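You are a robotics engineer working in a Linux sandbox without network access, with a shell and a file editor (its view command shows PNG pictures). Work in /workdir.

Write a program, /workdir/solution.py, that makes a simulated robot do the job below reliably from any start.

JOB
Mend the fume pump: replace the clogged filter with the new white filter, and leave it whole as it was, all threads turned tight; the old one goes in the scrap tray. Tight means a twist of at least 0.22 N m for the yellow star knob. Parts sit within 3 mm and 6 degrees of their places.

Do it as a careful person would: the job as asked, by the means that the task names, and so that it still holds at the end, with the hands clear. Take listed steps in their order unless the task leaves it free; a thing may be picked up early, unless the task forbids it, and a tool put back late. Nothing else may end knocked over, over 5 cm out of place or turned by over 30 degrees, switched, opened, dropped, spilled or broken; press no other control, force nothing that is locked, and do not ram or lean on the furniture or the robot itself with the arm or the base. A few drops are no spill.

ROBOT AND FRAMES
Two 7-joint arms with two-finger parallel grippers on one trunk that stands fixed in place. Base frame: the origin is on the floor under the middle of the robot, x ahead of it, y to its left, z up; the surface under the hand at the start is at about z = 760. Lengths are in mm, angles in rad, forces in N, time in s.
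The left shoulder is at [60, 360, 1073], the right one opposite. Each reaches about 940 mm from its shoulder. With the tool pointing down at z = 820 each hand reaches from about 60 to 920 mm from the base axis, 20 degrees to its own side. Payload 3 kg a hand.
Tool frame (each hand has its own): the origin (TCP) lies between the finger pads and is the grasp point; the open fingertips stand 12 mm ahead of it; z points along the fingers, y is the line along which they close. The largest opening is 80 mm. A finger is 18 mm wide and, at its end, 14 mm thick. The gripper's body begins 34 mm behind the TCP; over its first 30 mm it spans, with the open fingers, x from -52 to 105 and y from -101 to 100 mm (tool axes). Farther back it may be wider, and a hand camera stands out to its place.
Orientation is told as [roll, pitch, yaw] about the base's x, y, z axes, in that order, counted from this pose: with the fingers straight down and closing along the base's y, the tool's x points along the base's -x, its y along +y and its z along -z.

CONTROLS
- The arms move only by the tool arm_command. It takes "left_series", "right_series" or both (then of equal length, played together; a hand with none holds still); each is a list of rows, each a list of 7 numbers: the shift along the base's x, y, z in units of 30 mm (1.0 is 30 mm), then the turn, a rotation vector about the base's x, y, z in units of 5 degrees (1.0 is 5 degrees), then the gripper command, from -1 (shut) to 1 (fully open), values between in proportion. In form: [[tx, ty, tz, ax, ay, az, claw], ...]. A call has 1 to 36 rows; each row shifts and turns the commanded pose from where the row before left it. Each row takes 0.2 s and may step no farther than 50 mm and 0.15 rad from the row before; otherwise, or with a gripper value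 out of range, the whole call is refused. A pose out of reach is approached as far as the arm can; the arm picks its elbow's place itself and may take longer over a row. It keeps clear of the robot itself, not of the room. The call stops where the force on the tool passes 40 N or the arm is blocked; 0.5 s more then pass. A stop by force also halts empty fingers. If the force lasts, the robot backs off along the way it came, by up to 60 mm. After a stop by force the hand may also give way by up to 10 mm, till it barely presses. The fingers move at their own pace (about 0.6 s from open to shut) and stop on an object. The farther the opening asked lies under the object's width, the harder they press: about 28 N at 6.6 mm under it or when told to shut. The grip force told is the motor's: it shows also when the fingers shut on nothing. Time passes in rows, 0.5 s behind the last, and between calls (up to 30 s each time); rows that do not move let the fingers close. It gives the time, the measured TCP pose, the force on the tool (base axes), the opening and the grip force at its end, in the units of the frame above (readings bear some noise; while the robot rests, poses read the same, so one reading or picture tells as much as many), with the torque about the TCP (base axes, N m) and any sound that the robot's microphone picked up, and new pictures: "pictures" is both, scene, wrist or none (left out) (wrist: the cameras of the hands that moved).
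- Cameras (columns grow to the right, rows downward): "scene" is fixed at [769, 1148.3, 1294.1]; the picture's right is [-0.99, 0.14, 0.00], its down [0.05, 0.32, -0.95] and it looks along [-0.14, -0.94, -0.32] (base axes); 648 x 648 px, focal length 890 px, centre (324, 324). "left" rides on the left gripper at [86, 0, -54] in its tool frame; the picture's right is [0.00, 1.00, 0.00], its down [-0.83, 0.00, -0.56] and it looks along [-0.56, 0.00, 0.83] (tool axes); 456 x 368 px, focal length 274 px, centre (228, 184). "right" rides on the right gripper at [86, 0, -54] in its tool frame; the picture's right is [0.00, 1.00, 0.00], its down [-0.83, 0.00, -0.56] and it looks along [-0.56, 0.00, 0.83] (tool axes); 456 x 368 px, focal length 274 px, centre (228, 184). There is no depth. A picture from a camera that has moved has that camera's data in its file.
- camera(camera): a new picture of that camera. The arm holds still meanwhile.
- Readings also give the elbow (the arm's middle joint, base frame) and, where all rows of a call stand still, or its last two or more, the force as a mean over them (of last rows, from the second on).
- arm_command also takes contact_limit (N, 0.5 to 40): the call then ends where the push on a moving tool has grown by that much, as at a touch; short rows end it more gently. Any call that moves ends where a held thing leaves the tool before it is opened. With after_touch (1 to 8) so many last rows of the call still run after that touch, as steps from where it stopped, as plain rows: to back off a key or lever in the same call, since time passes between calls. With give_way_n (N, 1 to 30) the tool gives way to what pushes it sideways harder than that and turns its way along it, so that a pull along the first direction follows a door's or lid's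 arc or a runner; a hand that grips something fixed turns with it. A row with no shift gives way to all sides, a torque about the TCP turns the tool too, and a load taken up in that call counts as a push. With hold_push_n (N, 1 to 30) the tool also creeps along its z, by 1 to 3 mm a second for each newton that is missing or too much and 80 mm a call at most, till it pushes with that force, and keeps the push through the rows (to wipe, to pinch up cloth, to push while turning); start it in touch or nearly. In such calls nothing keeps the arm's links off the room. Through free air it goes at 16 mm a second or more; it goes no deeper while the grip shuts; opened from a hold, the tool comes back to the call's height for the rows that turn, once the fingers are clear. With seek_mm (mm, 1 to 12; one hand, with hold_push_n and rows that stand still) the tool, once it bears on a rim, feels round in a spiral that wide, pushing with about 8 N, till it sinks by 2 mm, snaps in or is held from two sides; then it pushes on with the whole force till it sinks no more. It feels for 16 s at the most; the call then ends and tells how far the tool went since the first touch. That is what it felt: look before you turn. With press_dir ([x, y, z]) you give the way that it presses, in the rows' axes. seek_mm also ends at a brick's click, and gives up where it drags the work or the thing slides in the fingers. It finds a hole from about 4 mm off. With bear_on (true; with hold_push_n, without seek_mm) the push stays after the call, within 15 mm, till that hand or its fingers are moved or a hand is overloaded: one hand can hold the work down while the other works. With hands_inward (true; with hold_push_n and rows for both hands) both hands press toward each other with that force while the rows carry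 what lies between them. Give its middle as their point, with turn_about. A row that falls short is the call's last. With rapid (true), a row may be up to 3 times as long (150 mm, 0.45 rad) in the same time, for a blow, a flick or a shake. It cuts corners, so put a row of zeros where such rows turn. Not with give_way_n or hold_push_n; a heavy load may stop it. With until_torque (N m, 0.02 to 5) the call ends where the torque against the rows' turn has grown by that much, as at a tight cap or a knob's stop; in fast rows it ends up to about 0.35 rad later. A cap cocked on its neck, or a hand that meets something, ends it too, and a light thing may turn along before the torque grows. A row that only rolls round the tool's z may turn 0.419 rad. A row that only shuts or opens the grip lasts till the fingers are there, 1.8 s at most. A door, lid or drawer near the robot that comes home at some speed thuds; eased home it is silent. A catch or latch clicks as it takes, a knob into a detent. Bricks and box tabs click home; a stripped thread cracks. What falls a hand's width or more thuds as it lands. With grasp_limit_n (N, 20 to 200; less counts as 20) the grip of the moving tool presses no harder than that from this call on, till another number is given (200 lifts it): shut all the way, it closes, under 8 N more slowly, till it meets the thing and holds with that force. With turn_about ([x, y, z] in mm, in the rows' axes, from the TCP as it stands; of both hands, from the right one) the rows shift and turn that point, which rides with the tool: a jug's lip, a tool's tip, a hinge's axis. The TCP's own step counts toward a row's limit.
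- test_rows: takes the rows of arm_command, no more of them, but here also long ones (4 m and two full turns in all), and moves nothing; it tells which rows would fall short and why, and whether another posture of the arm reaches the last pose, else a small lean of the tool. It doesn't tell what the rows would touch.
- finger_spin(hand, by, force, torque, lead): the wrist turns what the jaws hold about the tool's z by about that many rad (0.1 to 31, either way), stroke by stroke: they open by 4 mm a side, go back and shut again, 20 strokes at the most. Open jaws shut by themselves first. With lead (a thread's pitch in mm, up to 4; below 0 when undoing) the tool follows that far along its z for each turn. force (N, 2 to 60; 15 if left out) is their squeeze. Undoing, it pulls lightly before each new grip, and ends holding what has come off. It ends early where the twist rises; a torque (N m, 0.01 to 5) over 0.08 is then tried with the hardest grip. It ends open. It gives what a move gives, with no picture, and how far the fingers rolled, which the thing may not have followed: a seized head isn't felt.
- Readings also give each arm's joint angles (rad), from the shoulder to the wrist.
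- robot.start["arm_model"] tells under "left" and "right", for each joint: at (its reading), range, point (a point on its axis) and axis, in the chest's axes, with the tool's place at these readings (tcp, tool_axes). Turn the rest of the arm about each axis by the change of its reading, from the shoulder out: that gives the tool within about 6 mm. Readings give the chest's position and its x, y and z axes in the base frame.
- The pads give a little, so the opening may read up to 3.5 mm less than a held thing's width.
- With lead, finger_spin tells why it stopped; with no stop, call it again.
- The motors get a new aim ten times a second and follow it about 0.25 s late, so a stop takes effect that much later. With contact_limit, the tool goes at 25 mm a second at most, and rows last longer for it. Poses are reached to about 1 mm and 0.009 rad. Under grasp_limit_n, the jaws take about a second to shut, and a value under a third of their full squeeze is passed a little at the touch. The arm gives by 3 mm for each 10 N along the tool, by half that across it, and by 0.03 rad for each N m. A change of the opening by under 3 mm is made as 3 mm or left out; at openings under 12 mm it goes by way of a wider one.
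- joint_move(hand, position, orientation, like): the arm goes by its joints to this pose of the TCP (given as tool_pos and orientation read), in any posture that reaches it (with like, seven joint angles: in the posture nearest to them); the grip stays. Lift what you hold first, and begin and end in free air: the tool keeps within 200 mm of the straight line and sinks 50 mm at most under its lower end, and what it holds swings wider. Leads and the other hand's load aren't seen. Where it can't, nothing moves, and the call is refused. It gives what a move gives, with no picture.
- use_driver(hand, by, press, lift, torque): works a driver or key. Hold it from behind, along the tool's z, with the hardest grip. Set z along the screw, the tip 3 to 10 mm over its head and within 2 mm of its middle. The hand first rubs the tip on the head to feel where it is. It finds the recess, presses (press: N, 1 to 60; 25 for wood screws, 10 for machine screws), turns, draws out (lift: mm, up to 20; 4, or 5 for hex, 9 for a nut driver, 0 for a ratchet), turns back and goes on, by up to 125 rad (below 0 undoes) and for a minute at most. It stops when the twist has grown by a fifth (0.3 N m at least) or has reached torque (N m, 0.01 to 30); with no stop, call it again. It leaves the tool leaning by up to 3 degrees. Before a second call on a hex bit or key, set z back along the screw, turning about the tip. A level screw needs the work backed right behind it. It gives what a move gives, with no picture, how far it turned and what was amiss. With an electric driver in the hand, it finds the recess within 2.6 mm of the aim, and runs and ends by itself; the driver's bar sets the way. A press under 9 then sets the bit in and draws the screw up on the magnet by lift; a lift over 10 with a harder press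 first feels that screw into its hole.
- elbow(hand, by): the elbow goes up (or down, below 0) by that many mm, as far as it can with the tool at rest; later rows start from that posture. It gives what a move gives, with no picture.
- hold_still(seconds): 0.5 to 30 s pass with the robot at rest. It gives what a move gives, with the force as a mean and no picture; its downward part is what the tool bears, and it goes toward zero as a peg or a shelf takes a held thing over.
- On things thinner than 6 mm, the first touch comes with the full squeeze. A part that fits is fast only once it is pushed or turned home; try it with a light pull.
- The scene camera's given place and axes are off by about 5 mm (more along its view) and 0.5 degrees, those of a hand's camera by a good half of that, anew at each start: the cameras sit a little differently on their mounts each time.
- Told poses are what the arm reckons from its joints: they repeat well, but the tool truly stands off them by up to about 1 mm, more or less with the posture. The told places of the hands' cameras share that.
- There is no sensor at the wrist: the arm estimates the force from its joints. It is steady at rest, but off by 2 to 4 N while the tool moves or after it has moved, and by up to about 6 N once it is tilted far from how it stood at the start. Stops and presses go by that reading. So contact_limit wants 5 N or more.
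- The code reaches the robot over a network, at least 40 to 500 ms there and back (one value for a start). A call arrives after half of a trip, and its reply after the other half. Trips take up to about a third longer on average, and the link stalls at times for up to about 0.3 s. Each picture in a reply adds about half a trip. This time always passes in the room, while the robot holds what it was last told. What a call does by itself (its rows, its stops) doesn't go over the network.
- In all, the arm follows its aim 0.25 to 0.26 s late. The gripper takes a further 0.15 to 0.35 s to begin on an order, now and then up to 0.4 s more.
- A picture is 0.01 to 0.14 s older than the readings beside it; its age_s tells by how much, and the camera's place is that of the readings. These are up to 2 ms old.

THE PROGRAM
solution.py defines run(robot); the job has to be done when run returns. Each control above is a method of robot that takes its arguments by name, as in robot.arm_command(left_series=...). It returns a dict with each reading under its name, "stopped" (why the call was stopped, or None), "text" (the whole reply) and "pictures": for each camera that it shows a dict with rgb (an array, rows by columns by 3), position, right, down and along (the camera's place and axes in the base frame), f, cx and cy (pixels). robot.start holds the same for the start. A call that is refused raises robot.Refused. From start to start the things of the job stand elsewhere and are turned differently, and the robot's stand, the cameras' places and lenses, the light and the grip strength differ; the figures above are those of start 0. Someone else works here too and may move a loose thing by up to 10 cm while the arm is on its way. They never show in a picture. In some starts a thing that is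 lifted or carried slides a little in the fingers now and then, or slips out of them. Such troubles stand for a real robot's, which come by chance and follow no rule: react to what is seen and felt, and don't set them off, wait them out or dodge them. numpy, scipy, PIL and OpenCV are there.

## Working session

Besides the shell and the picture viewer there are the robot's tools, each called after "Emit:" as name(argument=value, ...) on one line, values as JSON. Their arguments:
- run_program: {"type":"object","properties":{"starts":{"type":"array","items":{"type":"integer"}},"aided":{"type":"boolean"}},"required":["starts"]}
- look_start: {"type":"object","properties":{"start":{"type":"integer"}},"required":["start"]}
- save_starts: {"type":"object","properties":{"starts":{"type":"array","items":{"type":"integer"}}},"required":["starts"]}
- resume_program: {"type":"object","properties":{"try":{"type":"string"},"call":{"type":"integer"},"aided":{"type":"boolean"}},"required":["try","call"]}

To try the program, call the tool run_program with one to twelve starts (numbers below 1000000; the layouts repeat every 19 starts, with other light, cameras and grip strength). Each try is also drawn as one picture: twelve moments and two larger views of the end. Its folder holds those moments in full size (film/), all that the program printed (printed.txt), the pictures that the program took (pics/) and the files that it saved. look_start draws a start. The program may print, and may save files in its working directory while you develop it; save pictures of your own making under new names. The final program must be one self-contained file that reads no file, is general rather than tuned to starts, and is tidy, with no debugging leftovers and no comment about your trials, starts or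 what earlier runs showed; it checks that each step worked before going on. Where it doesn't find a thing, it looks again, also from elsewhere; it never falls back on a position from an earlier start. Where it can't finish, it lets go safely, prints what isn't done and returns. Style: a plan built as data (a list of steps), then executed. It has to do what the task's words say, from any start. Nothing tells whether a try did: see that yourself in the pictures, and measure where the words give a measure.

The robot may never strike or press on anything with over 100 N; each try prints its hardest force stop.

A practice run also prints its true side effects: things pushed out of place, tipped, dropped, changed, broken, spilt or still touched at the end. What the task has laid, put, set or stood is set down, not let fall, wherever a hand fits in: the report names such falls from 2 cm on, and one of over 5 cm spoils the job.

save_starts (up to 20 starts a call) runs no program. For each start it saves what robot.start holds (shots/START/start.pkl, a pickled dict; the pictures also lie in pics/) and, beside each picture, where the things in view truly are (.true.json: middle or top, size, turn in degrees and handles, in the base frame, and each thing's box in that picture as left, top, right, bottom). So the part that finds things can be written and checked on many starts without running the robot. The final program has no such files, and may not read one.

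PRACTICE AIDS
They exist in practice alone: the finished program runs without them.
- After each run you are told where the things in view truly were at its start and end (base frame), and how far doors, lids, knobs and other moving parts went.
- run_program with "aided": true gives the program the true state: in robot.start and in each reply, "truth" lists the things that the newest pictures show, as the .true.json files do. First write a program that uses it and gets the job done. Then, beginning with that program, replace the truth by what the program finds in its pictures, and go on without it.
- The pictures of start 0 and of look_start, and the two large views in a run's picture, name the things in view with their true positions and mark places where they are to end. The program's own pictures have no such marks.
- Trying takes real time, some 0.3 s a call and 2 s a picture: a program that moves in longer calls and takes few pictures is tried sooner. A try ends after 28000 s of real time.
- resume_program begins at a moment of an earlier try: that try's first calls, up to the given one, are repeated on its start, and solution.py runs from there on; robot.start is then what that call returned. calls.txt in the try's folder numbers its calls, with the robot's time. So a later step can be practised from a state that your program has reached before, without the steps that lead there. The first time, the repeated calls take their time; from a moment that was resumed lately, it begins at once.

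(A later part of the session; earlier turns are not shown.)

```bash
cd /workdir/dev; ls; cat build.sh; grep -n "core" p1_vision.py; grep -n "def approach" -A45 p3_job.py
```

```text
build.sh
clean.py
curve.py
drift.py
e1.py
e10.py
e11.py
e12.py
e2.py
e3.py
e4.py
e5.py
e6.py
e7.py
e8.py
e9.py
ed.py
final_031.py
lg.sh
lib0.py
m.png
margins.py
mock.py
mont.py
old
p1_old.py
p1_vision.py
p2_motion.py
p2_v1.py
p3_job.py
p3_v1.py
p9_dev.py
pk.py
probe.py
rule.py
run0.py
sh.py
sh2.py
t1.py
t10.py
t11.py
t12.py
t13.py
t14.py
t15.py
t16.py
t17.py
t18.py
t19.py
t2.py
t20.py
t21.py
t22.py
t23.py
t24.py
t25.py
t26.py
t27.py
t28.py
t29.py
t3.py
t30.py
t31.py
t32.py
t33.py
t34.py
t35.py
t36.py
t37.py
t38.npy
t38.py
t39.npy
t39.py
t4.py
t5.py
t6.py
t7.py
t8.py
t9.py
th.py
tight.py
util.py
vt.py
zero.py
#!/bin/sh
cd /workdir/dev
cat p1_vision.py p2_motion.py p3_job.py > clean.py
if [ "$1" = clean ]; then cp clean.py ../solution.py; else cat clean.py p9_dev.py $1 > ../solution.py; fi
python3 -c "import ast;ast.parse(open('/workdir/solution.py').read())" && wc -l ../solution.py
130:    core = (("yellow", grid((-12, -28, 4), (78, 56, 99), (top,))),
147:    core = (("yellow", grid((0, -32, -16, 16, 32), (0, -40, -20, 20, 40), (height,))),)
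222:    def core(self):
423:    for colour, points in thing.core:
483:    view, (colour, points) = views[0], thing.core[0]
217:    def approach(self, arm, base):
218-        """Carries the held part up to the pump or the tray, and checks where both are."""
219-        for _ in range(3):
220-            lean = arm.carrying(arm.load.p, 0).lean
221-            self.travel(arm, arm.watching(self.where[base].place(base.mark), self.safe_height(arm),
222-                                          lean=lean, slant=max(lean, 0) + base.slant))
223-            if self.sight_base(self.sight_held(arm), base):
224-                return
225-            self.find_base_again(base)
226-        raise Trouble(f"the {base.name} does not stay in its place")
227-
228-    def calibrate_hand(self, arm):
229-        """Learns how the hand's camera sits on its mount, from views of the pump from several sides."""
230-        label = self.where[PUMP].place((-5, 50, PUMP.top))
231-        stack = [part for part in (KNOB, COVER, DISC, OLD) if self.seated(part)]
232-        top = [part for part in stack[:1] if np.linalg.norm(self.where[part].p - self.seat(part).p) < 1.5]
233-        sightings = []
234-        for swing, z in ((165, 985), (15, 1010), (-60, 975), (110, 1020), (-20, 1000)):
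235-            yaw, lean = arm.bearing(label) + arm.sense * swing, 6 if swing < 90 else -15
236-            self.travel(arm, arm.watching(label, z, yaw, lean, slant=22 + lean))
237-            picture = arm.look()
238-            for thing in (PUMP, *top):
239-                views = picture.past(self.parts() if thing is PUMP else {}).variants()
240-                pose, rating, view = best((*seek_near(view, thing, self.where[thing], 18), view) for view in views)
241-                if rating < SEEN:
242-                    break
243-                sightings.append((view, thing, pose))
244-            if sum(thing is PUMP for _, thing, _ in sightings) == 3:
245-                arm.mount, pose = calibrate(sightings)
246-                self.note(PUMP, pose, trust=1)
247-                return
248-        self.find_base_again(PUMP)
249-        raise Trouble("the pump is not clearly seen from all sides")
250-
251-    def prepare(self, arm):
252-        """Gets a hand ready for work: calibrates its camera and maps the free bench on its side of the pump."""
253-        self.calibrate_hand(arm)
254-        self.travel(arm, arm.watching(self.where[PUMP].p + (0, -100 - 300 * arm.sense, 0), SURVEY_HEIGHT))
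255-        self.bench = np.r_[self.bench, free_bench(arm.look())]
256-        self.ready.add(arm)
257-
258-    # -- choosing how to stand
259-
260-    def handy_yaw(self, arm, place):
261-        """The yaw to prefer over a place; it changes from try to try."""
262-        return arm.bearing(place) + arm.sense * (0, 0, 50, -40)[self.failures % 4]
```

```bash
cd /workdir/dev; cat t37.py; echo ------; cat t38.py; echo -----; cat th.py
```

```text
import pickle,cv2,numpy as np,sys
exec(open('clean.py').read())
TH={t.name:t for t in(PUMP,TRAY,KNOB,COVER,DISC,OLD,NEW)}
def mk(p):
    pic=dict(p['picture']); pic['rgb']=cv2.imdecode(np.frombuffer(pic['rgb'],np.uint8),1)
    tool=Pose(Rotation.from_euler('xyz',p['orientation']).as_matrix()@POINTING_DOWN,np.array(p['tool_pos']))
    wh={TH[k]:Pose(*v) for k,v in p['where'].items()}
    return View(pic,tool,p['finger_gap'],p['mount']),wh
if __name__=='__main__':
  P=pickle.load(open('/workdir/runs/038_start392/pics.pkl','rb'))
  for i in(41,43,50):
    v,wh=mk(P[i]); v=v.past({k:x for k,x in wh.items() if isinstance(k,Part)}); pose=wh[PUMP]
    for c,pts in PUMP.core:
        uv=v.project(pose.place(pts)); print(i,c,pick(v.clear,uv),pick(v.colours[c],uv).astype(int),np.round(pick(v.tones['yellow'],uv),2) if c=='yellow' else '')
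    print(rate(v,PUMP,pose,NO_SHIFT),seek_near(v,PUMP,pose)[1])
------
from t37 import *
import glob
from multiprocessing import Pool
top=PUMP.top
SETS={'old':PUMP.core[1][1],
 'new':np.r_[grid((20,38),(70,85,100),(top,)),grid((-42,42),(-34,34),(top,)),grid((-26,0,26),(-48,117),(top,)),grid((-43,),(65,88),(top,))],
 'far':np.r_[grid((20,38),(65,80,95,118),(top,)),grid((-43,43),(-34,),(top,)),grid((-28,28),(-48,),(top,)),grid((-43,),(65,88),(top,)),grid((-25,0),(118,),(top,))]}
def one(f):
    out=[]
    for i,p in enumerate(pickle.load(open(f,'rb'))):
        if 'fume pump' not in p['where'] or not np.any(p['mount']): continue
        v,wh=mk(p); v=v.past({k:x for k,x in wh.items() if isinstance(k,Part)}); pose=wh[PUMP]
        if apart(v.eye.p,pose.p)>200 or rate(v,PUMP,pose,NO_SHIFT)[0]<0.35: continue
        row=[]
        for c,pts in [('red',s) for s in SETS.values()]+[PUMP.core[0]]:
            uv=v.project(pose.place(pts)); sh=pick(v.clear,uv)>0
            row.append((pick(v.colours[c],uv)&sh).sum()/max(sh.sum(),2))
        out.append(row+[int(f.split('start')[1].split('/')[0]),i,p['tool_pos'][2]])
    return out
if __name__=='__main__':
    F=[f for r in('025','026','027','029','030','038') for f in glob.glob(f'/workdir/runs/{r}*/pics.pkl')]
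    with Pool(4) as pool: A=np.array(sum(pool.map(one,F),[]))
    np.set_printoptions(precision=2,suppress=True,linewidth=200); np.save('t38.npy',A); print(len(A))
    for j,n in enumerate([*SETS,'yellow']): print(n,'fail',(A[:,j]<=.75).sum(),'<=.6',(A[:,j]<=.6).sum(),'near',(A[:,j]<=.82).sum(),np.sort(A[:,j])[:12])
    print(A[np.argsort(A[:,3])[:8]]); print(A[np.argsort(A[:,2])[:8]])
-----
import re,sys,glob,numpy as np
TH=[]
for pre in sys.argv[1:]:
  for d in sorted(glob.glob(f'/workdir/runs/{pre}*')):
    rows=[];after=[]
    def out(tag):
        s=' '.join(rows[-11:]); print(d[-3:],tag,'|',s)
    L=open(d+'/log.txt').read().split('\n'); on=False
    for l in L:
        if 'SCREW' in l or 'STEP screw' in l: rows=[];on=True
        m=re.search(r"\] +([rl]) (\d+) (\{.*\})? *\[([^\]]*)\] \[ *([-\d.]+) +([-\d.]+) +([-\d.]+) *\] F \[(.*?)\] T ([-\d.]+) gap ([\d.]+) J \[[^\]]*\] *(.*)",l)
        if m and on:
            o=m[3] or ''; t=f'{float(m[9]):.2f}'.replace('0.','.')
            if "'hold_push_n': 1," in o: rows.append(f"E(Fz{m[8].split(',')[2].strip()} gap{m[10]})")
            elif "'hold_push_n': 10" in o: rows.append(t)
            elif 'until_torque' in o: rows.append('g'+(f'({t})' if 'stopped' in m[11] else t))
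            elif not o and int(m[2])>1 and rows and rows[-1].startswith('E'):
                e=re.search(r'e\[(.*?)\]',m[11]); rows[-1]+='e'+','.join(e[1].split())
        m=re.search(r'THETA (\S+) (\S+) (.*)',l)
        if m: out(f'th {float(m[1]):.0f} pump {m[2]}'); TH.append(float(m[1])); on=False
    if on: out('')
print(sorted(TH))
```

```bash
cd /workdir/dev; cat p1_vision.py
```

```text
"""Mend the fume pump: swap the clogged filter for the new one and close the pump again.

Lengths are in mm, angles in degrees, forces in N and torques in N m.  Every thing is found
in the hand cameras by fitting its outline to the picture.  The job is the list PLAN at the end.
"""
import copy
from collections import namedtuple
from dataclasses import dataclass, replace

import cv2
import numpy as np
from scipy.ndimage import map_coordinates
from scipy.optimize import least_squares
from scipy.spatial.transform import Rotation

BENCH = 760.0
UP = np.array([0.0, 0.0, 1.0])


# ---------------------------------------------------------------- geometry

def turn(axis, degrees):
    return Rotation.from_rotvec(degrees * np.asarray(axis, float), degrees=True).as_matrix()


def unit(v):
    return v / np.maximum(np.linalg.norm(v, axis=-1, keepdims=True), 1e-9)


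def wrap(angle, period=360.0):
    return (angle + period / 2) % period - period / 2


def direction(v):
    return np.degrees(np.arctan2(v[1], v[0]))


def at_height(xy, z):
    return np.array([xy[0], xy[1], z], float)


def apart(a, b):
    """The distance of two places as seen from above."""
    return np.linalg.norm(np.asarray(a)[..., :2] - np.asarray(b)[..., :2], axis=-1)


def grid(*axes):
    return np.stack(np.meshgrid(*axes, indexing="ij"), -1).reshape(-1, len(axes)).astype(float)


@dataclass
class Pose:
    """A frame: R holds its axes as columns, p is its origin."""
    R: np.ndarray
    p: np.ndarray

    def __matmul__(self, other):
        return Pose(self.R @ other.R, self.R @ other.p + self.p)

    def inverse(self):
        return Pose(self.R.T, -self.R.T @ self.p)

    def place(self, points):
        return np.asarray(points, float) @ self.R.T + self.p

    def local(self, points):
        return (np.asarray(points, float) - self.p) @ self.R

    def shifted(self, by):
        return Pose(self.R, self.p + by)

    def halfway(self, other):
        half_turn = Rotation.from_rotvec(Rotation.from_matrix(other.R @ self.R.T).as_rotvec() / 2)
        return Pose(half_turn.as_matrix() @ self.R, (self.p + other.p) / 2)

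    @property
    def tilt(self):
        return np.degrees(np.arccos(np.clip(self.R[2, 2], -1, 1)))

    @property
    def upside_down(self):
        return self.tilt > 120

    @property
    def heading(self):
        return direction(self.R[:, 0])


def upright(xy, z, heading=0.0):
    return Pose(turn(UP, heading), at_height(xy, z))


# ---------------------------------------------------------------- the things

# Points on a thing's edges.  The sign is 1 where its tone falls outwards, 0 where it may also rise.
Edges = namedtuple("Edges", "points tangents outward sign")


def joined(pieces):
    return Edges(*map(np.concatenate, zip(*pieces)))


def only(edges, keep):
    return Edges(*(column[keep] for column in edges))


def circle(radius, height, count, centre=(0, 0), sign=1):
    phi = np.linspace(0, 2 * np.pi, count, endpoint=False)
    outward = np.stack([np.cos(phi), np.sin(phi), 0 * phi], 1)
    return Edges(at_height(centre, height) + radius * outward, np.cross(UP, outward), outward, np.full(count, sign))


def rectangle(x0, x1, y0, y1, height, count=14):
    corners = np.array([(x0, y0, height), (x1, y0, height), (x1, y1, height), (x0, y1, height)], float)
    sides = np.roll(corners, -1, 0) - corners
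    points = corners[:, None] + np.linspace(0.08, 0.92, count)[:, None] * sides[:, None]
    tangents = np.repeat(unit(sides), count, 0)
    return Edges(points.reshape(-1, 3), tangents, np.cross(tangents, UP), np.ones(4 * count))


def lowest(thing, pose):
    return pose.place(thing.solid)[:, 2].min()


class Pump:
    """Its frame lies on the bench under the stud, with y along the housing."""
    name, tone, height, radius = "fume pump", "not red", 151.0, 55.0
    top, pitch = 55.7, 1.0
    mark, slant = (0, 10, top), 20.0   # the point to watch past a held part, and the slant to watch it at
    core = (("yellow", grid((-12, -28, 4), (78, 56, 99), (top,))),
            ("red", np.r_[grid((20, 38), (55, 75, 95), (top,)), grid((-42, 42), (-34, 34), (top,))]))
    solid = np.r_[grid(np.linspace(-52, 52, 11), np.linspace(-55, 129, 19), (top,)), circle(40, 66, 24).points]
    stud = grid((0,), (0,), np.linspace(66, height, 10))

    def outline(self, eye):
        """The label, the four screws and the near side of the base ring."""
        screws = [circle(2.6, self.top, 10, xy) for xy in grid((-42, 42), (-45, 105))]
        ring = circle(38.9, self.top, 80)
        near = np.sum((eye - ring.points) * ring.outward, 1) > 5
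        return joined([rectangle(-34.3, 9.9, 49.6, 105.9, self.top), only(ring, near), *screws])


class Tray:
    name, tone, height, radius = "scrap tray", "yellow", 19.0, 60.0
    floor, inside = 2.0, (25.0, 33.0, 33.0)
    mark, slant = (0, 0, 0), 14.0
    core = (("yellow", grid((0, -32, -16, 16, 32), (0, -40, -20, 20, 40), (height,))),)
    rim, foot = rectangle(-46, 46, -53.5, 53.5, height), rectangle(-46, 46, -53.5, 53.5, 0)
    solid = rim.points

    def outline(self, eye):
        """The foot of the walls that face the eye, and the rim of the others."""
        near = np.sum((eye - self.rim.points) * self.rim.outward, 1) > 0
        return joined([only(self.rim, ~near), only(self.foot, near)])


@dataclass(frozen=True)
class Drum:
    """A piece of a part: a cylinder about the part's axis, or a six-lobed star."""
    radius: float
    low: float
    high: float
    lobe: float = 0.0
    glass: bool = False

    def reach(self, points):
        return self.radius + self.lobe * np.cos(6 * np.arctan2(points[..., 1], points[..., 0]))

    def contains(self, points, margin):
        return (np.hypot(points[..., 0], points[..., 1]) < self.reach(points) - margin) \
            & (points[..., 2] > self.low + margin) & (points[..., 2] < self.high - margin)

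    def rim(self, count):
        radial = circle(1, 0, count).points
        return self.reach(radial)[:, None] * radial

    def outline(self, eye):
        rim = self.rim(60 if self.lobe else 40)
        tangents = unit(np.roll(rim, -1, 0) - np.roll(rim, 1, 0))
        outward = np.cross(tangents, UP)
        facing = np.sum((eye - rim) * outward, 1)
        pieces = []
        for height, end in ((self.low, -1), (self.high, 1)):
            side_seen, end_seen = facing > 0, end * (eye[2] - height) > 0
            edges = Edges(rim + height * UP, tangents, outward + end * UP, 1 - (side_seen & end_seen | self.glass))
            pieces.append(only(edges, (side_seen | end_seen) & (end < 0 or not self.glass)))
        heights = np.arange(self.low + 2, self.high - 1.5, 3.5)[:, None]
        for i in np.flatnonzero(facing * np.roll(facing, -1) < 0):
            j = (i + 1) % len(rim)
            flank = rim[i] + (rim[j] - rim[i]) * facing[i] / (facing[i] - facing[j])
            pieces.append(Edges(flank + heights * UP, UP + 0 * heights, outward[i] + 0 * heights,
                                np.full(len(heights), 1 - self.glass)))
        return joined(pieces)


@dataclass(frozen=True, eq=False)
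class Part:
    """A part of the stack on the stud.  Its frame lies at its foot.

    It is held by its second drum, and by its first when it lies upside down.
    """
    name: str
    tone: str            # the picture channel in which it stands out
    drums: tuple
    bore: float          # radius of the hole through it
    seat: float          # height of its foot over the bench when it sits on the pump
    tilts: tuple         # at which it can come to rest
    grip_height: float   # of the tool point over its foot
    grip_width: float
    leans: tuple         # of the tool, in order of preference
    foot_grip: float     # how far the fingertips pass its foot when it lies upside down

    @property
    def height(self):
        return self.drums[-1].high

    @property
    def radius(self):
        return max(drum.radius + drum.lobe for drum in self.drums)

    @property
    def core(self):
        drum = self.drums[1]
        heights = np.linspace(drum.high, drum.low, 5)[[1, 3]]
        return ((self.tone, np.concatenate([circle(0.7 * (drum.radius - drum.lobe), z, 6).points for z in heights])),)

    @property
    def solid(self):
        return np.concatenate([drum.rim(24) + z * UP for drum in self.drums
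                               for z in np.linspace(drum.low, drum.high, 2 + int(drum.high - drum.low) // 15)])

    def width(self, by_foot):
        return 2 * self.drums[0].radius if by_foot else self.grip_width

    def opening(self, by_foot=False):
        return min(self.width(by_foot) + 20, 80)

    def rests(self, level, tilts=None, step=12):
        """The poses over the origin in which it can lie on a level."""
        poses = [Pose(turn(UP, heading) @ turn((1, 0, 0), tilt), np.zeros(3)) for tilt in tilts or self.tilts
                 for heading in (range(0, 360, step) if tilt % 180 else headings(self))]
        return [pose.shifted((level - lowest(self, pose)) * UP) for pose in poses]

    def blocks(self, points, margin):
        return np.any([drum.contains(points, margin) for drum in self.drums if not drum.glass], 0)

    def outline(self, eye):
        edges = joined([drum.outline(eye) for drum in self.drums])
        rays = unit(eye - edges.points)[:, None] * np.arange(0.7, 50, 0.7)[:, None]
        hidden = self.blocks(edges.points[:, None] + rays, 0.2).any(1) \
            | self.blocks(edges.points + (0.5, 0.5, 0) * edges.outward, -0.1)
        on_itself = self.blocks((edges.points + 0.5 * edges.outward)[:, None] - rays, 0).any(1)
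        edges = edges._replace(sign=edges.sign * ~on_itself * (self.tone != "metal"))
        edges = only(edges, ~hidden & ((edges.sign > 0) | (self.tone != "yellow")))
        if self.bore and not -5 < eye[2] < self.height + 5:
            end = np.clip(eye[2], self.drums[1].low * self.drums[0].glass, self.height)
            return joined([edges, circle(self.bore, end, 16, sign=int(self.tone == "metal"))])
        return edges


PUMP, TRAY = Pump(), Tray()
KNOB = Part("yellow star knob", "yellow", (Drum(8.3, 0, 11), Drum(15.3, 11, 21.4, lobe=2.2)), bore=0, seat=141,
            tilts=(0, 58, 90, 180), grip_height=17, grip_width=32, leans=(0, 15), foot_grip=8)
COVER = Part("clear cover", "dark", (Drum(35.3, 0, 65, glass=True), Drum(13.4, 63.8, 80.5)), bore=3.8, seat=60,
             tilts=(0, 90, 147, 180), grip_height=81, grip_width=27, leans=(0, 15), foot_grip=20)
DISC = Part("clamp disc", "metal", (Drum(21.6, 0, 3), Drum(9.25, 3, 13.7)), bore=3.85, seat=110,
            tilts=(0, 180), grip_height=16.5, grip_width=18, leans=(0, 15), foot_grip=5)
OLD = Part("clogged filter", "dark", (Drum(25.7, 0, 2.5), Drum(25, 2.5, 40.8), Drum(25.7, 40.8, 43.3)), bore=13.7,
           seat=66, tilts=(0, 90), grip_height=47, grip_width=51, leans=(30,), foot_grip=12)
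NEW = replace(OLD, name="white filter")


# ---------------------------------------------------------------- pictures

EDGE_FLOOR = {"yellow": 0.06, "not red": 0.025, "dark": 0.01, "metal": 0.01}


def sample(image, uv):
    """Bilinear values of a one-channel image at pixel places (..., 2)."""
    return map_coordinates(image, [uv[..., 1] - 0.5, uv[..., 0] - 0.5], order=1, mode="nearest")


def pick(image, uv):
    """Nearest values of an image at pixel places; places outside get those of the border."""
    rows, columns = image.shape[:2]
    return image[np.clip(uv[..., 1], 0, rows - 1).astype(int), np.clip(uv[..., 0], 0, columns - 1).astype(int)]


def slope(image):
    soft = cv2.GaussianBlur(image, (0, 0), 1.0)
    return np.dstack([cv2.Sobel(soft, cv2.CV_32F, 1, 0), cv2.Sobel(soft, cv2.CV_32F, 0, 1)]) / 8


class View:
    """One picture of a hand camera, with the tool's pose at that moment.

    The mount holds three shifts and three turns by which the camera stands off its told pose.
    """

    def __init__(self, picture, tool, gap, mount):
        self.focal, self.centre = float(picture["f"]), np.array([picture["cx"], picture["cy"]], float)
        axes = np.column_stack([picture[key] for key in ("right", "down", "along")]).astype(float)
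        self.told = Pose(Rotation.from_matrix(axes).as_matrix(), np.array(picture["position"], float))
        self.tool, self.eye, self.calibrated = tool, self.mounted(mount), mount.any()
        self.split_colours(cv2.GaussianBlur(np.asarray(picture["rgb"], np.float32), (0, 0), 0.7))
        self.clear = np.pad(np.ones(np.subtract(self.grey.shape, 4), np.uint8), 2)
        for side in (-1, 1):
            for xs, ys, zs in (((-10, 10), (-1, 16), (-7.5, 13)), ((-12, 12), (4, 17), (-10, -4)),
                               ((-12, 12), (6, 28), (-36, -9))):
                self.blank(tool.place(grid(xs, side * (gap / 2 + np.array(ys)), zs)))

    def split_colours(self, rgb):
        """Makes channels that tell the things apart whatever the light and the colour cast."""
        white = np.median(rgb[rgb.sum(2) >= np.percentile(rgb.sum(2), 85)], axis=0)
        rgb = rgb / np.clip(white / white.mean(), 0.88, 1.12) / max(white.mean(), 120)
        r, g, b = np.moveaxis(rgb, 2, 0)
        total, self.grey = r + g + b + 0.12, rgb.mean(2)
        yellow = np.clip(3 * (np.minimum(r, 1.3 * g) - b - np.maximum(r - 1.6 * g, 0)) / total, 0, 1)
        self.tones = {"yellow": yellow, "not red": g - 0.85 * r,
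                      "dark": -np.sqrt(self.grey + 0.05), "metal": -self.grey}
        self.slopes = {name: slope(tone) for name, tone in self.tones.items()}
        self.colours = {"yellow": yellow > 0.35, "red": r - 1.15 * np.maximum(g, b) > 0.04 * total,
                        "dark": self.grey < 0.7, "metal": (rgb.std(2) < 0.03 * total) & (self.grey > 0.12)}

    def mounted(self, mount):
        return self.told @ Pose(Rotation.from_rotvec(mount[3:], degrees=True).as_matrix(), mount[:3])

    def variants(self):
        """This view and, if its camera is not calibrated yet, copies from other places along its line of sight."""
        for by in (0,) if self.calibrated else (0, -5, 5, -10, 10, -15, 15):
            view = copy.copy(self)
            view.eye = self.eye.shifted(by * self.eye.R[:, 2])
            yield view

    def blank(self, points):
        cv2.fillConvexPoly(self.clear, cv2.convexHull(self.project(points).astype(np.int32)), 0)

    def past(self, parts):
        """This view without the pixels that the parts (a dict of their poses) hide."""
        view = copy.copy(self)
        view.clear = self.clear.copy()
        for part, pose in parts.items():
            for drum in part.drums:
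                if not drum.glass:
                    rims = [circle(drum.radius + drum.lobe + 1.5, z, 16).points for z in (drum.low, drum.high)]
                    view.blank(pose.place(np.concatenate(rims)))
        return view

    def project(self, points, eye=None):
        seen = (eye or self.eye).local(points)
        return self.centre + self.focal * seen[..., :2] / np.maximum(seen[..., 2:], 1.0)

    def on_level(self, uv, z):
        """The places at height z that these pixels show."""
        rays = np.c_[(uv - self.centre) / self.focal, np.ones(len(uv))] @ self.eye.R.T
        return self.eye.p + rays * (z - self.eye.p[2]) / np.minimum(rays[:, 2:], -1e-3)

    def outline(self, thing, pose):
        """A thing's edges in the picture: their points in its frame, pixels, outward normals and signs."""
        edges = thing.outline(pose.local(self.eye.p))
        uv, ahead, outside = (self.project(pose.place(edges.points + 0.1 * step))
                              for step in (0, edges.tangents, edges.outward))
        normal = unit(ahead - uv)[:, ::-1] * (1, -1)
        normal[np.sum(normal * (outside - uv), 1) < 0] *= -1
        return edges.points, uv, normal, edges.sign

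    def match(self, thing, pose, reach):
        """Pairs a thing's outline with the picture's edges within so many pixels.

        Gives the paired points, their pixels, normals and weights, and the share of the outline that fits.
        """
        points, uv, normal, sign = self.outline(thing, pose)
        offsets = np.arange(-reach - 1, reach + 1.01, 0.5)
        profile = sample(self.tones[thing.tone], uv[:, None] + offsets[:, None] * normal[:, None])
        fall = profile[:, :-2] - profile[:, 2:]
        fall = np.where(sign[:, None] > 0, fall, np.abs(fall))
        before, here, after, offsets = fall[:, :-2], fall[:, 1:-1], fall[:, 2:], offsets[2:-2]
        peak = (here >= before) & (here > after) & (here > EDGE_FLOOR[thing.tone])
        edge = np.arange(len(uv)), np.argmax(peak * np.sqrt(np.abs(here)) * np.exp(-(offsets / reach) ** 2), 1)
        offset = offsets[edge[1]] + 0.25 * (before - after)[edge] / np.minimum(before - 2 * here + after, -1e-6)[edge]
        weight = (0.6 + 0.4 * sign) * pick(self.clear, uv)
        found = peak[edge] & (weight > 0)
        share = weight[found & (np.abs(offset) < 1.1)].sum() / max(weight.sum(), 0.3 * len(uv))
        return (points[found], (uv + offset[:, None] * normal)[found], normal[found], weight[found]), share

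    def misses(self, pairs, pose, eye=None):
        points, uv, normal, weight = pairs
        return weight * np.sum((self.project(pose.place(points), eye) - uv) * normal, 1)


# ---------------------------------------------------------------- finding things

NO_SHIFT = np.zeros((1, 3))


def solve(misses, unknowns):
    """Least squares in which far misses (pixels) count little and each unknown is held near 0 +- 1."""
    def residuals(x):
        miss = misses(x)
        return np.r_[np.sign(miss) * np.sqrt(0.5 * np.log1p((miss / 0.6) ** 2)), x]

    return least_squares(residuals, unknowns, max_nfev=20).x


def fit(views, thing, start, spread, axes):
    """Fits a thing's outline; spread tells how far it may shift along and turn about the axes."""
    pivot, unknowns, pose = start.place(0.8 * thing.height * UP), np.zeros(6), start

    def posed(unknowns):
        change = unknowns * spread
        R = Rotation.from_rotvec(axes @ change[3:], degrees=True).as_matrix()
        return Pose(R @ start.R, R @ (start.p - pivot) + pivot + axes @ change[:3])

    for reach in (5, 3, 2):
        pairs = {view: view.match(thing, pose, reach)[0] for view in views}
        unknowns = solve(lambda x: np.concatenate([view.misses(pairs[view], posed(x)) for view in views]), unknowns)
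        pose = posed(unknowns)
    return pose


def coloured(view, thing, pose, shifts):
    """Those shifts of a pose at which the picture has the thing's colours."""
    for colour, points in thing.core:
        uv = view.project(pose.place(points) + shifts[:, None])
        shown = pick(view.clear, uv) > 0
        shifts = shifts[(pick(view.colours[colour], uv) & shown).sum(1) > 0.75 * np.maximum(shown.sum(1), 2)]
    return shifts


def rate(view, thing, pose, shifts):
    """How well the picture's edges show the thing at each shift of a pose, from 0 to 1."""
    points, _, normal, sign = view.outline(thing, pose.shifted(shifts.mean(0)))
    uv = view.project(pose.place(points) + shifts[:, None])
    slopes = pick(view.slopes[thing.tone], uv)
    fall = -np.sum(slopes * normal, 2)
    fall = np.where(sign > 0, np.maximum(fall, 0), np.abs(fall))
    merit = fall / (fall + EDGE_FLOOR[thing.tone]) * (fall / (np.linalg.norm(slopes, axis=2) + 1e-6)) ** 4
    weight = (0.6 + 0.4 * sign) * pick(view.clear, uv)
    return np.sum(merit * weight, 1) / np.maximum(weight.sum(1), 0.3 * len(points))


def best(finds):
    return max(finds, key=lambda find: find[1])


def best_of(views, thing, guesses, spread, axes=np.eye(3)):
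    """The best fitting pose near any of the guesses (pairs of a pose and its shifts), and its rating."""
    rated = []
    for pose, shifts in guesses:
        for view in views:
            shifts = coloured(view, thing, pose, shifts)
        tiles = np.round(shifts / 60)
        for tile in np.unique(tiles, axis=0):
            some = shifts[(tiles == tile).all(1)]
            ratings = sum(rate(view, thing, pose, some) for view in views)
            rated.append((ratings.max(), pose.shifted(some[ratings.argmax()])))
    fits = [(None, 0.0)]
    for _, guess in sorted(rated, key=lambda pair: -pair[0])[:4 * len(views)]:
        pose = fit(views, thing, guess, spread, axes)
        rating = np.mean([(view.match(thing, pose, 2)[1], *rate(view, thing, pose, NO_SHIFT)) for view in views])
        fits.append((pose, rating - 0.05 * max(BENCH - 2.5 - lowest(thing, pose), 0)))
    return best(fits)


def headings(thing):
    """The headings at which a standing thing looks different."""
    return {PUMP: range(0, 360, 4), TRAY: range(0, 180, 6), KNOB: range(0, 60, 12)}.get(thing, (0,))


def seek_near(view, thing, pose, radius=10):
    """Looks for a thing close to where it should be."""
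    steps = np.arange(-radius, radius + 0.1, 1.0)
    turns = headings(thing) if thing is KNOB else (0,)
    guesses = [(pose @ upright((0, 0), 0, angle), grid(steps, steps, (0,))) for angle in turns]
    return best_of([view], thing, guesses, (5, 5, 0, 0, 0, 5))


def seek_wide(views, thing, rests, allowed):
    """Looks for a thing at rest in any of the ways given (poses over the origin), wherever it is allowed.

    One view takes the height and the tilt from the rest; more views measure them.
    """
    view, (colour, points) = views[0], thing.core[0]
    patches = view.colours[colour].astype(np.uint8)
    pixels = 2 * np.argwhere((patches * view.clear)[::2, ::2])[:, ::-1] + 0.5
    guesses = []
    for rest in rests:
        anchor = rest.place(points[0])
        shifts = view.on_level(pixels, anchor[2]) - anchor
        guesses.append((rest, shifts[allowed(rest.p + shifts) & (apart(anchor + shifts, view.eye.p) < 550)]))
    return best_of(views, thing, guesses, (8, 8, 3, 4, 4, 8) if len(views) > 1 else (8, 8, 0, 0, 0, 8))


def seek_fallen(views, part, place, pump, others):
    """Looks round a place for a part that lies on the bench or the pump, is perched on something or leans on it.

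    It is not to be mistaken for any of the others, and counts as leaning only if that fits plainly better.
    """
    def near(centre, radius):
        return lambda places: apart(places, centre) < radius

    past = [view.past(others) for view in views]
    pose, rating = best([seek_wide(past, part, part.rests(BENCH), near(place, 200)),
                         seek_wide(past, part, part.rests(BENCH + PUMP.top), near(pump.place((0, 37, 0)), 110))])
    finds = [(pose, rating)]
    if rating < 0.72:
        levels = BENCH + np.arange(15, PUMP.height + 2, 4)
        perched = [rest for level in levels for rest in part.rests(level, (0, 20), 45)]
        finds.append(seek_wide(views, part, perched, lambda places: near(place, 70)(places) | near(pump.p, 25)(places)))
    if 0.3 < rating < 0.72:
        leaning = part.rests(BENCH, range(15, max(part.tilts), 15))
        other, fits = seek_wide(past, part, leaning, near(pose.p, part.height + 15))
        finds.append((other, fits - 0.15))
    pose, rating = best(finds)
    on_pump = pose is not None and apart(pose.p, pump.p) < 60 and lowest(part, pose) > BENCH + PUMP.top - 3
    return pose, rating + 0.06 * on_pump   # less of an outline shows against the pump's dark ring


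def seek_held(view, part, expected):
    """Looks for a part between the fingers.  It counts as slid or tipped only if that fits plainly better."""
    closing, axis = view.tool.R[:, 1], expected.R[:, 2]
    axes = np.column_stack([np.cross(closing, axis), closing, axis])
    spin, drops = 5 * (part is KNOB), np.arange(-14, 2.1, 0.8)
    firm = best_of([view], part, [(expected, NO_SHIFT)], (0.7, 0.3, 0.1, 0.2, 0.3, spin), axes)
    slid = best_of([view], part, [(expected, drops[:, None] * axis)], (0.5, 0.3, 1, 0.2, 0.3, spin), axes)
    shifts = grid(np.arange(-8, 8.1, 0.8), (0,), drops) @ axes.T
    guesses = [(Pose(turn(closing, tip), view.tool.p) @ expected.shifted(-view.tool.p), shifts)
               for tip in range(-36, 37, 3)]
    tipped = best_of([view], part, guesses, (2, 0.3, 1, 0.3, 2, spin), axes)
    return (firm, slid, tipped)[np.argmax([firm[1], slid[1] - 0.05, tipped[1] - 0.13])]


def calibrate(sightings):
    """The camera's mount and the pump's pose that agree best with sightings (view, thing, pose) from several sides.

    A thing other than the pump is the topmost part on the stud, which shares the pump's axis.
    """
    rough = {thing: pose for _, thing, pose in sightings}
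    origin = np.r_[np.zeros(6), rough[PUMP].p[:2], [pose.heading for pose in rough.values()]]
    spread = np.r_[3, 3, 3, 0.35, 0.35, 0.35, np.full(2 + len(rough), 20)]
    pairs = [view.match(thing, pose @ upright((0, 0), 0, 60 * round((rough[thing].heading - pose.heading) / 60)), 2)[0]
             for view, thing, pose in sightings]

    def solution(unknowns):
        x = origin + spread * unknowns
        return x[:6], {thing: upright(x[6:8], rough[thing].p[2], heading) for thing, heading in zip(rough, x[8:])}

    def misses(unknowns):
        mount, poses = solution(unknowns)
        return np.concatenate([view.misses(some, poses[thing], view.mounted(mount))
                               for (view, thing, _), some in zip(sightings, pairs)])

    unknowns = least_squares(lambda x: np.r_[misses(x), x], 0 * spread).x
    for reach in (3, 2):
        mount, poses = solution(solve(misses, unknowns))
        for view, _, _ in sightings:
            view.eye = view.mounted(mount)
        pairs = [view.match(thing, poses[thing], reach)[0] for view, thing, _ in sightings]
    mount, poses = solution(solve(misses, unknowns))
    return mount, poses[PUMP]


def free_bench(view):
    """Rows of x, y and room: free places on the bench, each with its distance to the nearest thing or edge."""
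    step, size = 5.0, 200
    steps = step * (np.arange(size) - size / 2)
    places = grid(steps, steps, (0,)) + at_height(view.eye.p, BENCH)
    even = cv2.GaussianBlur(view.grey, (0, 0), 1.0)
    bare = (even > 0.55) & (np.linalg.norm(slope(even), axis=2) < 0.012) & ~view.colours["yellow"]
    bare = pick(bare * view.clear, view.project(places)).reshape(size, size)
    _, labels, sizes, _ = cv2.connectedComponentsWithStats(bare.astype(np.uint8), connectivity=4)
    bench = labels == 1 + sizes[1:, cv2.CC_STAT_AREA].argmax()
    room = step * cv2.distanceTransform(bench.astype(np.uint8), cv2.DIST_L2, 5).ravel()
    return np.c_[places[:, :2], room][room > 12]
```

```bash
cd /workdir/dev; cat p2_motion.py
```

```text
# ---------------------------------------------------------------- the arms

class Trouble(Exception):
    """Something has gone wrong that is worth another try."""


DOWN = [0, 0, -1]
POINTING_DOWN = np.diag([-1.0, 1.0, -1.0])
CAMERA = np.array([86.0, 0.0, -54.0])
HAND_BODY = np.array([(-52, -101, -200), (105, 101, -34)])
FINGERTIP = 12.0
SHOULDER_SPAN, ARM_SPAN, WRIST_SPAN = 88.0, 711.0, 207.0
USUAL_POSTURE = [0.0, -0.4, 0.0, 2.3, 0.0, 1.2, 0.2]


def righting_lean(in_hand):
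    """The lean at which a part with this pose in the tool's frame stands upright."""
    return np.degrees(np.arctan2(-in_hand.R[0, 2], -in_hand.R[2, 2]))


def bearable(lean, z):
    """The lean nearest to the given one at which the hand's body clears the bench, its tool point at height z."""
    sides, depth = np.abs(HAND_BODY[:, 0]), -HAND_BODY[1, 2]
    drop = np.maximum((BENCH + 8 - z) / np.hypot(sides, depth), -1)
    back, forth = np.degrees(np.arccos(drop) - np.arctan2(sides, depth))
    return np.clip(lean, -min(back, 55), min(forth, 48))


@dataclass
class Stance:
    """How the tool stands: its point, its yaw, and its lean about the line along which it closes."""
    p: np.ndarray
    yaw: float
    lean: float

    @property
    def pose(self):
        return Pose(turn(UP, self.yaw) @ turn((0, -1, 0), self.lean) @ POINTING_DOWN, self.p)

    @property
    def underside(self):
        """Points along the lower edges of the hand's body."""
        return self.pose.place(grid(HAND_BODY[:, 0], np.linspace(*HAND_BODY[:, 1], 9), HAND_BODY[1:, 2]))

    def tips_over(self, z):
        """This stance, raised so far that no corner of a fingertip is under height z."""
        return self.raised(max(z - self.pose.place(grid((-9, 9), (0,), (FINGERTIP,)))[:, 2].min(), 0))

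    def backed_off(self, by):
        return replace(self, p=self.pose.place(-by * UP))

    def raised(self, by):
        return replace(self, p=self.p + by * UP)

    def at_least(self, z):
        return self.raised(max(z - self.p[2], 0))

    def towards(self, goal, step):
        """Stances on the straight way to a goal, one for each row."""
        count = max(1, int(np.ceil(max(np.linalg.norm(goal.p - self.p) / step,
                                       np.hypot(goal.yaw - self.yaw, goal.lean - self.lean) / 7.5))))
        return [Stance(*row) for row in zip(*(np.linspace(a, b, count + 1)[1:] for a, b in
                                              ((self.p, goal.p), (self.yaw, goal.yaw), (self.lean, goal.lean))))]

    def clearance(self, points, box):
        """How near a box in the tool's frame comes to any of the points when it goes down to this stance."""
        local = np.concatenate([self.raised(z).pose.local(points) for z in (0, 15, 30, 45, 60)])
        return np.linalg.norm(local - np.clip(local, *box), axis=1).min(initial=np.inf)


class Arm:
    def __init__(self, robot, side):
        self.robot, self.side, self.readings = robot, side, robot.start
        self.sense = 1 if side == "right" else -1
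        self.shoulder = np.array([60.0, -360.0 * self.sense, 1073.0])
        self.home = Stance(np.array([430.0, -480.0 * self.sense, 1090.0]), 0.0, 0.0)
        self.aim = self.tool   # the commanded pose, from which the next row counts, as well as it can be told
        self.opening = 80.0
        self.back = 900.0      # the x beyond which the hand does not go, to keep clear of the back of the bench
        self.mount = np.zeros(6)
        self.held = None       # the part between the fingers
        self.in_hand = None    # its pose in the tool's frame
        self.by_foot = False   # whether it was taken upside down
        self.idle = [0.0]      # the twist read each time that the hand had just let go
        self.bearing_down = False

    def read(self, name):
        return np.array(self.readings[f"{self.side}_{name}"], float)

    @property
    def tool(self):
        return Pose(Rotation.from_euler("xyz", self.read("orientation")).as_matrix() @ POINTING_DOWN,
                    self.read("tool_pos"))

    @property
    def stance(self):
        """The stance aimed at; the wrist joint tells which whole turn the yaw is in."""
        _, closing, along = self.aim.R.T
        yaw, lean = np.degrees(np.arctan2((-closing[0], along @ np.cross(closing, UP)), (closing[1], -along[2])))
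        rough = self.bearing(self.aim.p) + self.sense * (12 - np.degrees(self.read("joint angles")[6]))
        return Stance(self.aim.p, rough + wrap(yaw - rough), lean)

    @property
    def load(self):
        """The pose of the held part."""
        return self.tool @ self.in_hand

    @property
    def foot(self):
        """The height of the held part's lowest point."""
        return lowest(self.held, self.load)

    def bearing(self, place):
        return direction(place - self.shoulder)

    def yaws(self, place):
        """The yaws that the wrist allows over a place, in rising order."""
        return np.sort(self.bearing(place) + self.sense * np.arange(-70, 171, 10))

    def within_reach(self, stance):
        """The stance itself if the arm can and may take it, else the nearest one towards the shoulder."""
        beyond = max(stance.p[0], stance.backed_off(WRIST_SPAN).p[0], self.back) - self.back
        stance = replace(stance, p=stance.p - (beyond, 0, 0))
        wrist = stance.backed_off(WRIST_SPAN).p - self.shoulder
        excess = np.hypot(*wrist[:2]) - SHOULDER_SPAN - np.sqrt(ARM_SPAN ** 2 - wrist[2] ** 2)
        return replace(stance, p=stance.p - max(excess, 0) * unit(at_height(wrist, 0)))

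    def reaches(self, *stances):
        return all(apart(self.within_reach(stance).p, stance.p) < 0.01 for stance in stances)

    def watching(self, place, z, yaw=None, lean=0.0, slant=24.0):
        """A stance at height z whose camera sees a place at that slant, or the nearest one in reach."""
        stance = Stance(at_height(place, z), self.bearing(place) if yaw is None else yaw, lean)
        camera = stance.pose.place(CAMERA)
        ahead = (camera[2] - place[2]) * np.tan(np.radians(slant)) * turn(UP, stance.yaw)[:, 0]
        return self.within_reach(replace(stance, p=stance.p + at_height(place - camera - ahead, 0)))

    def carrying(self, place, yaw):
        """The stance in which the held part rests at a place, as upright as the hand can bring it there."""
        neck = self.held.drums[1].low * UP
        stance = Stance(place + neck, yaw, bearable(righting_lean(self.in_hand), place[2] + self.held.grip_height))
        stance.p -= stance.pose.R @ self.in_hand.place(neck)
        return stance.raised(place[2] - lowest(self.held, stance.pose @ self.in_hand))

    def command(self, control, **arguments):
        try:
            self.readings = getattr(self.robot, control)(**arguments)
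        except self.robot.Refused as refusal:
            raise Trouble(f"the robot refused a move ({refusal})") from refusal

    @property
    def wound_up(self):
        """Whether the shoulder's joints have turned so far against each other that they may reach their ends."""
        return abs(self.read("joint angles")[2]) > 1.2

    def unwind(self):
        self.command("joint_move", hand=self.side, position=self.read("tool_pos").tolist(),
                     orientation=self.read("orientation").tolist(), like=USUAL_POSTURE)
        self.aim = self.tool

    def send(self, poses, pictures="none", **options):
        """Makes one call that goes through the poses, one a row."""
        start, goal = self.aim, poses[-1]
        claw = self.opening / 40 - 1
        rows = [[*(b.p - a.p) / 30, *Rotation.from_matrix(b.R @ a.R.T).as_rotvec(degrees=True) / 5, claw]
                for a, b in zip([start, *poses], poses)]
        self.command("arm_command", **{f"{self.side}_series": np.array(rows).tolist()}, pictures=pictures, **options)
        if self.stopped and "contact_limit" in options:
            way = unit(goal.p - start.p)
            goal = Pose(goal.R, start.p + way * (way @ (self.tool.p - start.p)))
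        elif self.stopped or options.keys() & {"give_way_n", "hold_push_n"}:
            goal = self.tool
        self.aim = goal.halfway(self.tool) if np.linalg.norm(goal.p - self.tool.p) < 5 else self.tool
        if self.has_lost_hold():
            raise Trouble(f"the {self.held.name} has slipped out of the fingers")

    @property
    def stopped(self):
        return self.readings["stopped"]

    def has_lost_hold(self):
        return self.held is not None and (self.read("finger_gap") < self.held.width(self.by_foot) - 7
                                          or "left the tool" in (self.stopped or ""))

    def play(self, stances, **options):
        """Goes through the stances, one a row, unless the robot stops on the way."""
        for first in range(0, len(stances), 36):
            self.send([stance.pose for stance in stances[first:first + 36]], **options)
            if self.stopped:
                break

    def move(self, *goals):
        """Goes through free air by way of the goals."""
        path = [self.stance]
        for goal in goals:
            path += path[-1].towards(goal, 35 if self.held else 40) + [goal]
        path = [self.within_reach(stance) for stance in path[1:-1]]
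        self.play(path)
        if self.stopped or np.linalg.norm(self.tool.p - path[-1].p) > 6:
            raise Trouble(f"the {self.side} hand did not get through")

    def feel(self, z, below=0.0, force=7.0, step=4.0):
        """Goes slowly to height z and so far below it, but only up to a firm touch.  Tells whether it got to z."""
        sense = np.sign(z - below - self.aim.p[2])
        for _ in range(5):
            start, before = self.stance, self.tool.p[2]
            self.play(start.towards(start.raised(z - below - start.p[2]), step), contact_limit=force)
            if sense * (z - self.tool.p[2]) < 2.5:
                return True
            if sense * (self.tool.p[2] - before) < 1.5:
                break
        return False

    def twist(self, by, start=None, rate=23.0, **options):
        """Turns about the upright through the tool point, so far a row.  Gives the angle that it got round."""
        start = start or self.stance
        start, rate = (replace(start, lean=0.0), rate) if abs(start.lean) < 1.5 else (start, min(rate, 7.5))
        angles = np.linspace(0, by, 1 + int(np.ceil(abs(by) / rate)))[1:]
        self.play(self.stance.towards(start, 20) + [replace(start, yaw=start.yaw + angle) for angle in angles],
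                  **options)
        return self.stance.yaw - start.yaw

    def twist_bearing_down(self, by, force):
        """Twists under a downward push, which lasts till the hand lets go."""
        self.bearing_down = True
        return self.twist(by, hold_push_n=force, press_dir=DOWN)

    def settle(self, pictures="none"):
        self.send([self.aim], pictures)

    def jaws(self, opening):
        self.opening = min(opening, 80.0)
        self.settle()
        if self.stopped:   # a stop halts the fingers too
            self.settle()

    def grip(self, part, pose, by_foot=False):
        """Shuts the jaws on a part, which they square up and centre."""
        self.jaws(0)
        if abs(self.read("finger_gap") - part.width(by_foot)) > 5:
            self.jaws(self.read("finger_gap") + 16)
            raise Trouble(f"the fingers did not get hold of the {part.name}")
        local = self.tool.inverse() @ pose
        axis = local.R[:, 2]
        R = Rotation.from_rotvec(np.cross(axis, unit(axis * (1, 0, 1)))).as_matrix()
        self.in_hand = Pose(R @ local.R, (R @ local.p) * (1, 0, 1))
        self.held, self.by_foot = part, by_foot

    def let_go(self):
        if self.bearing_down:
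            self.send([self.aim] * 8, hold_push_n=1, press_dir=DOWN)
        width, self.held, self.bearing_down = self.held.width(self.by_foot), None, False
        self.jaws(width + 16)
        self.idle.append(self.read("ft_torque")[2])

    def look(self):
        self.settle(pictures="wrist")
        return View(self.readings["pictures"][self.side], self.tool, self.read("finger_gap"), self.mount)
```

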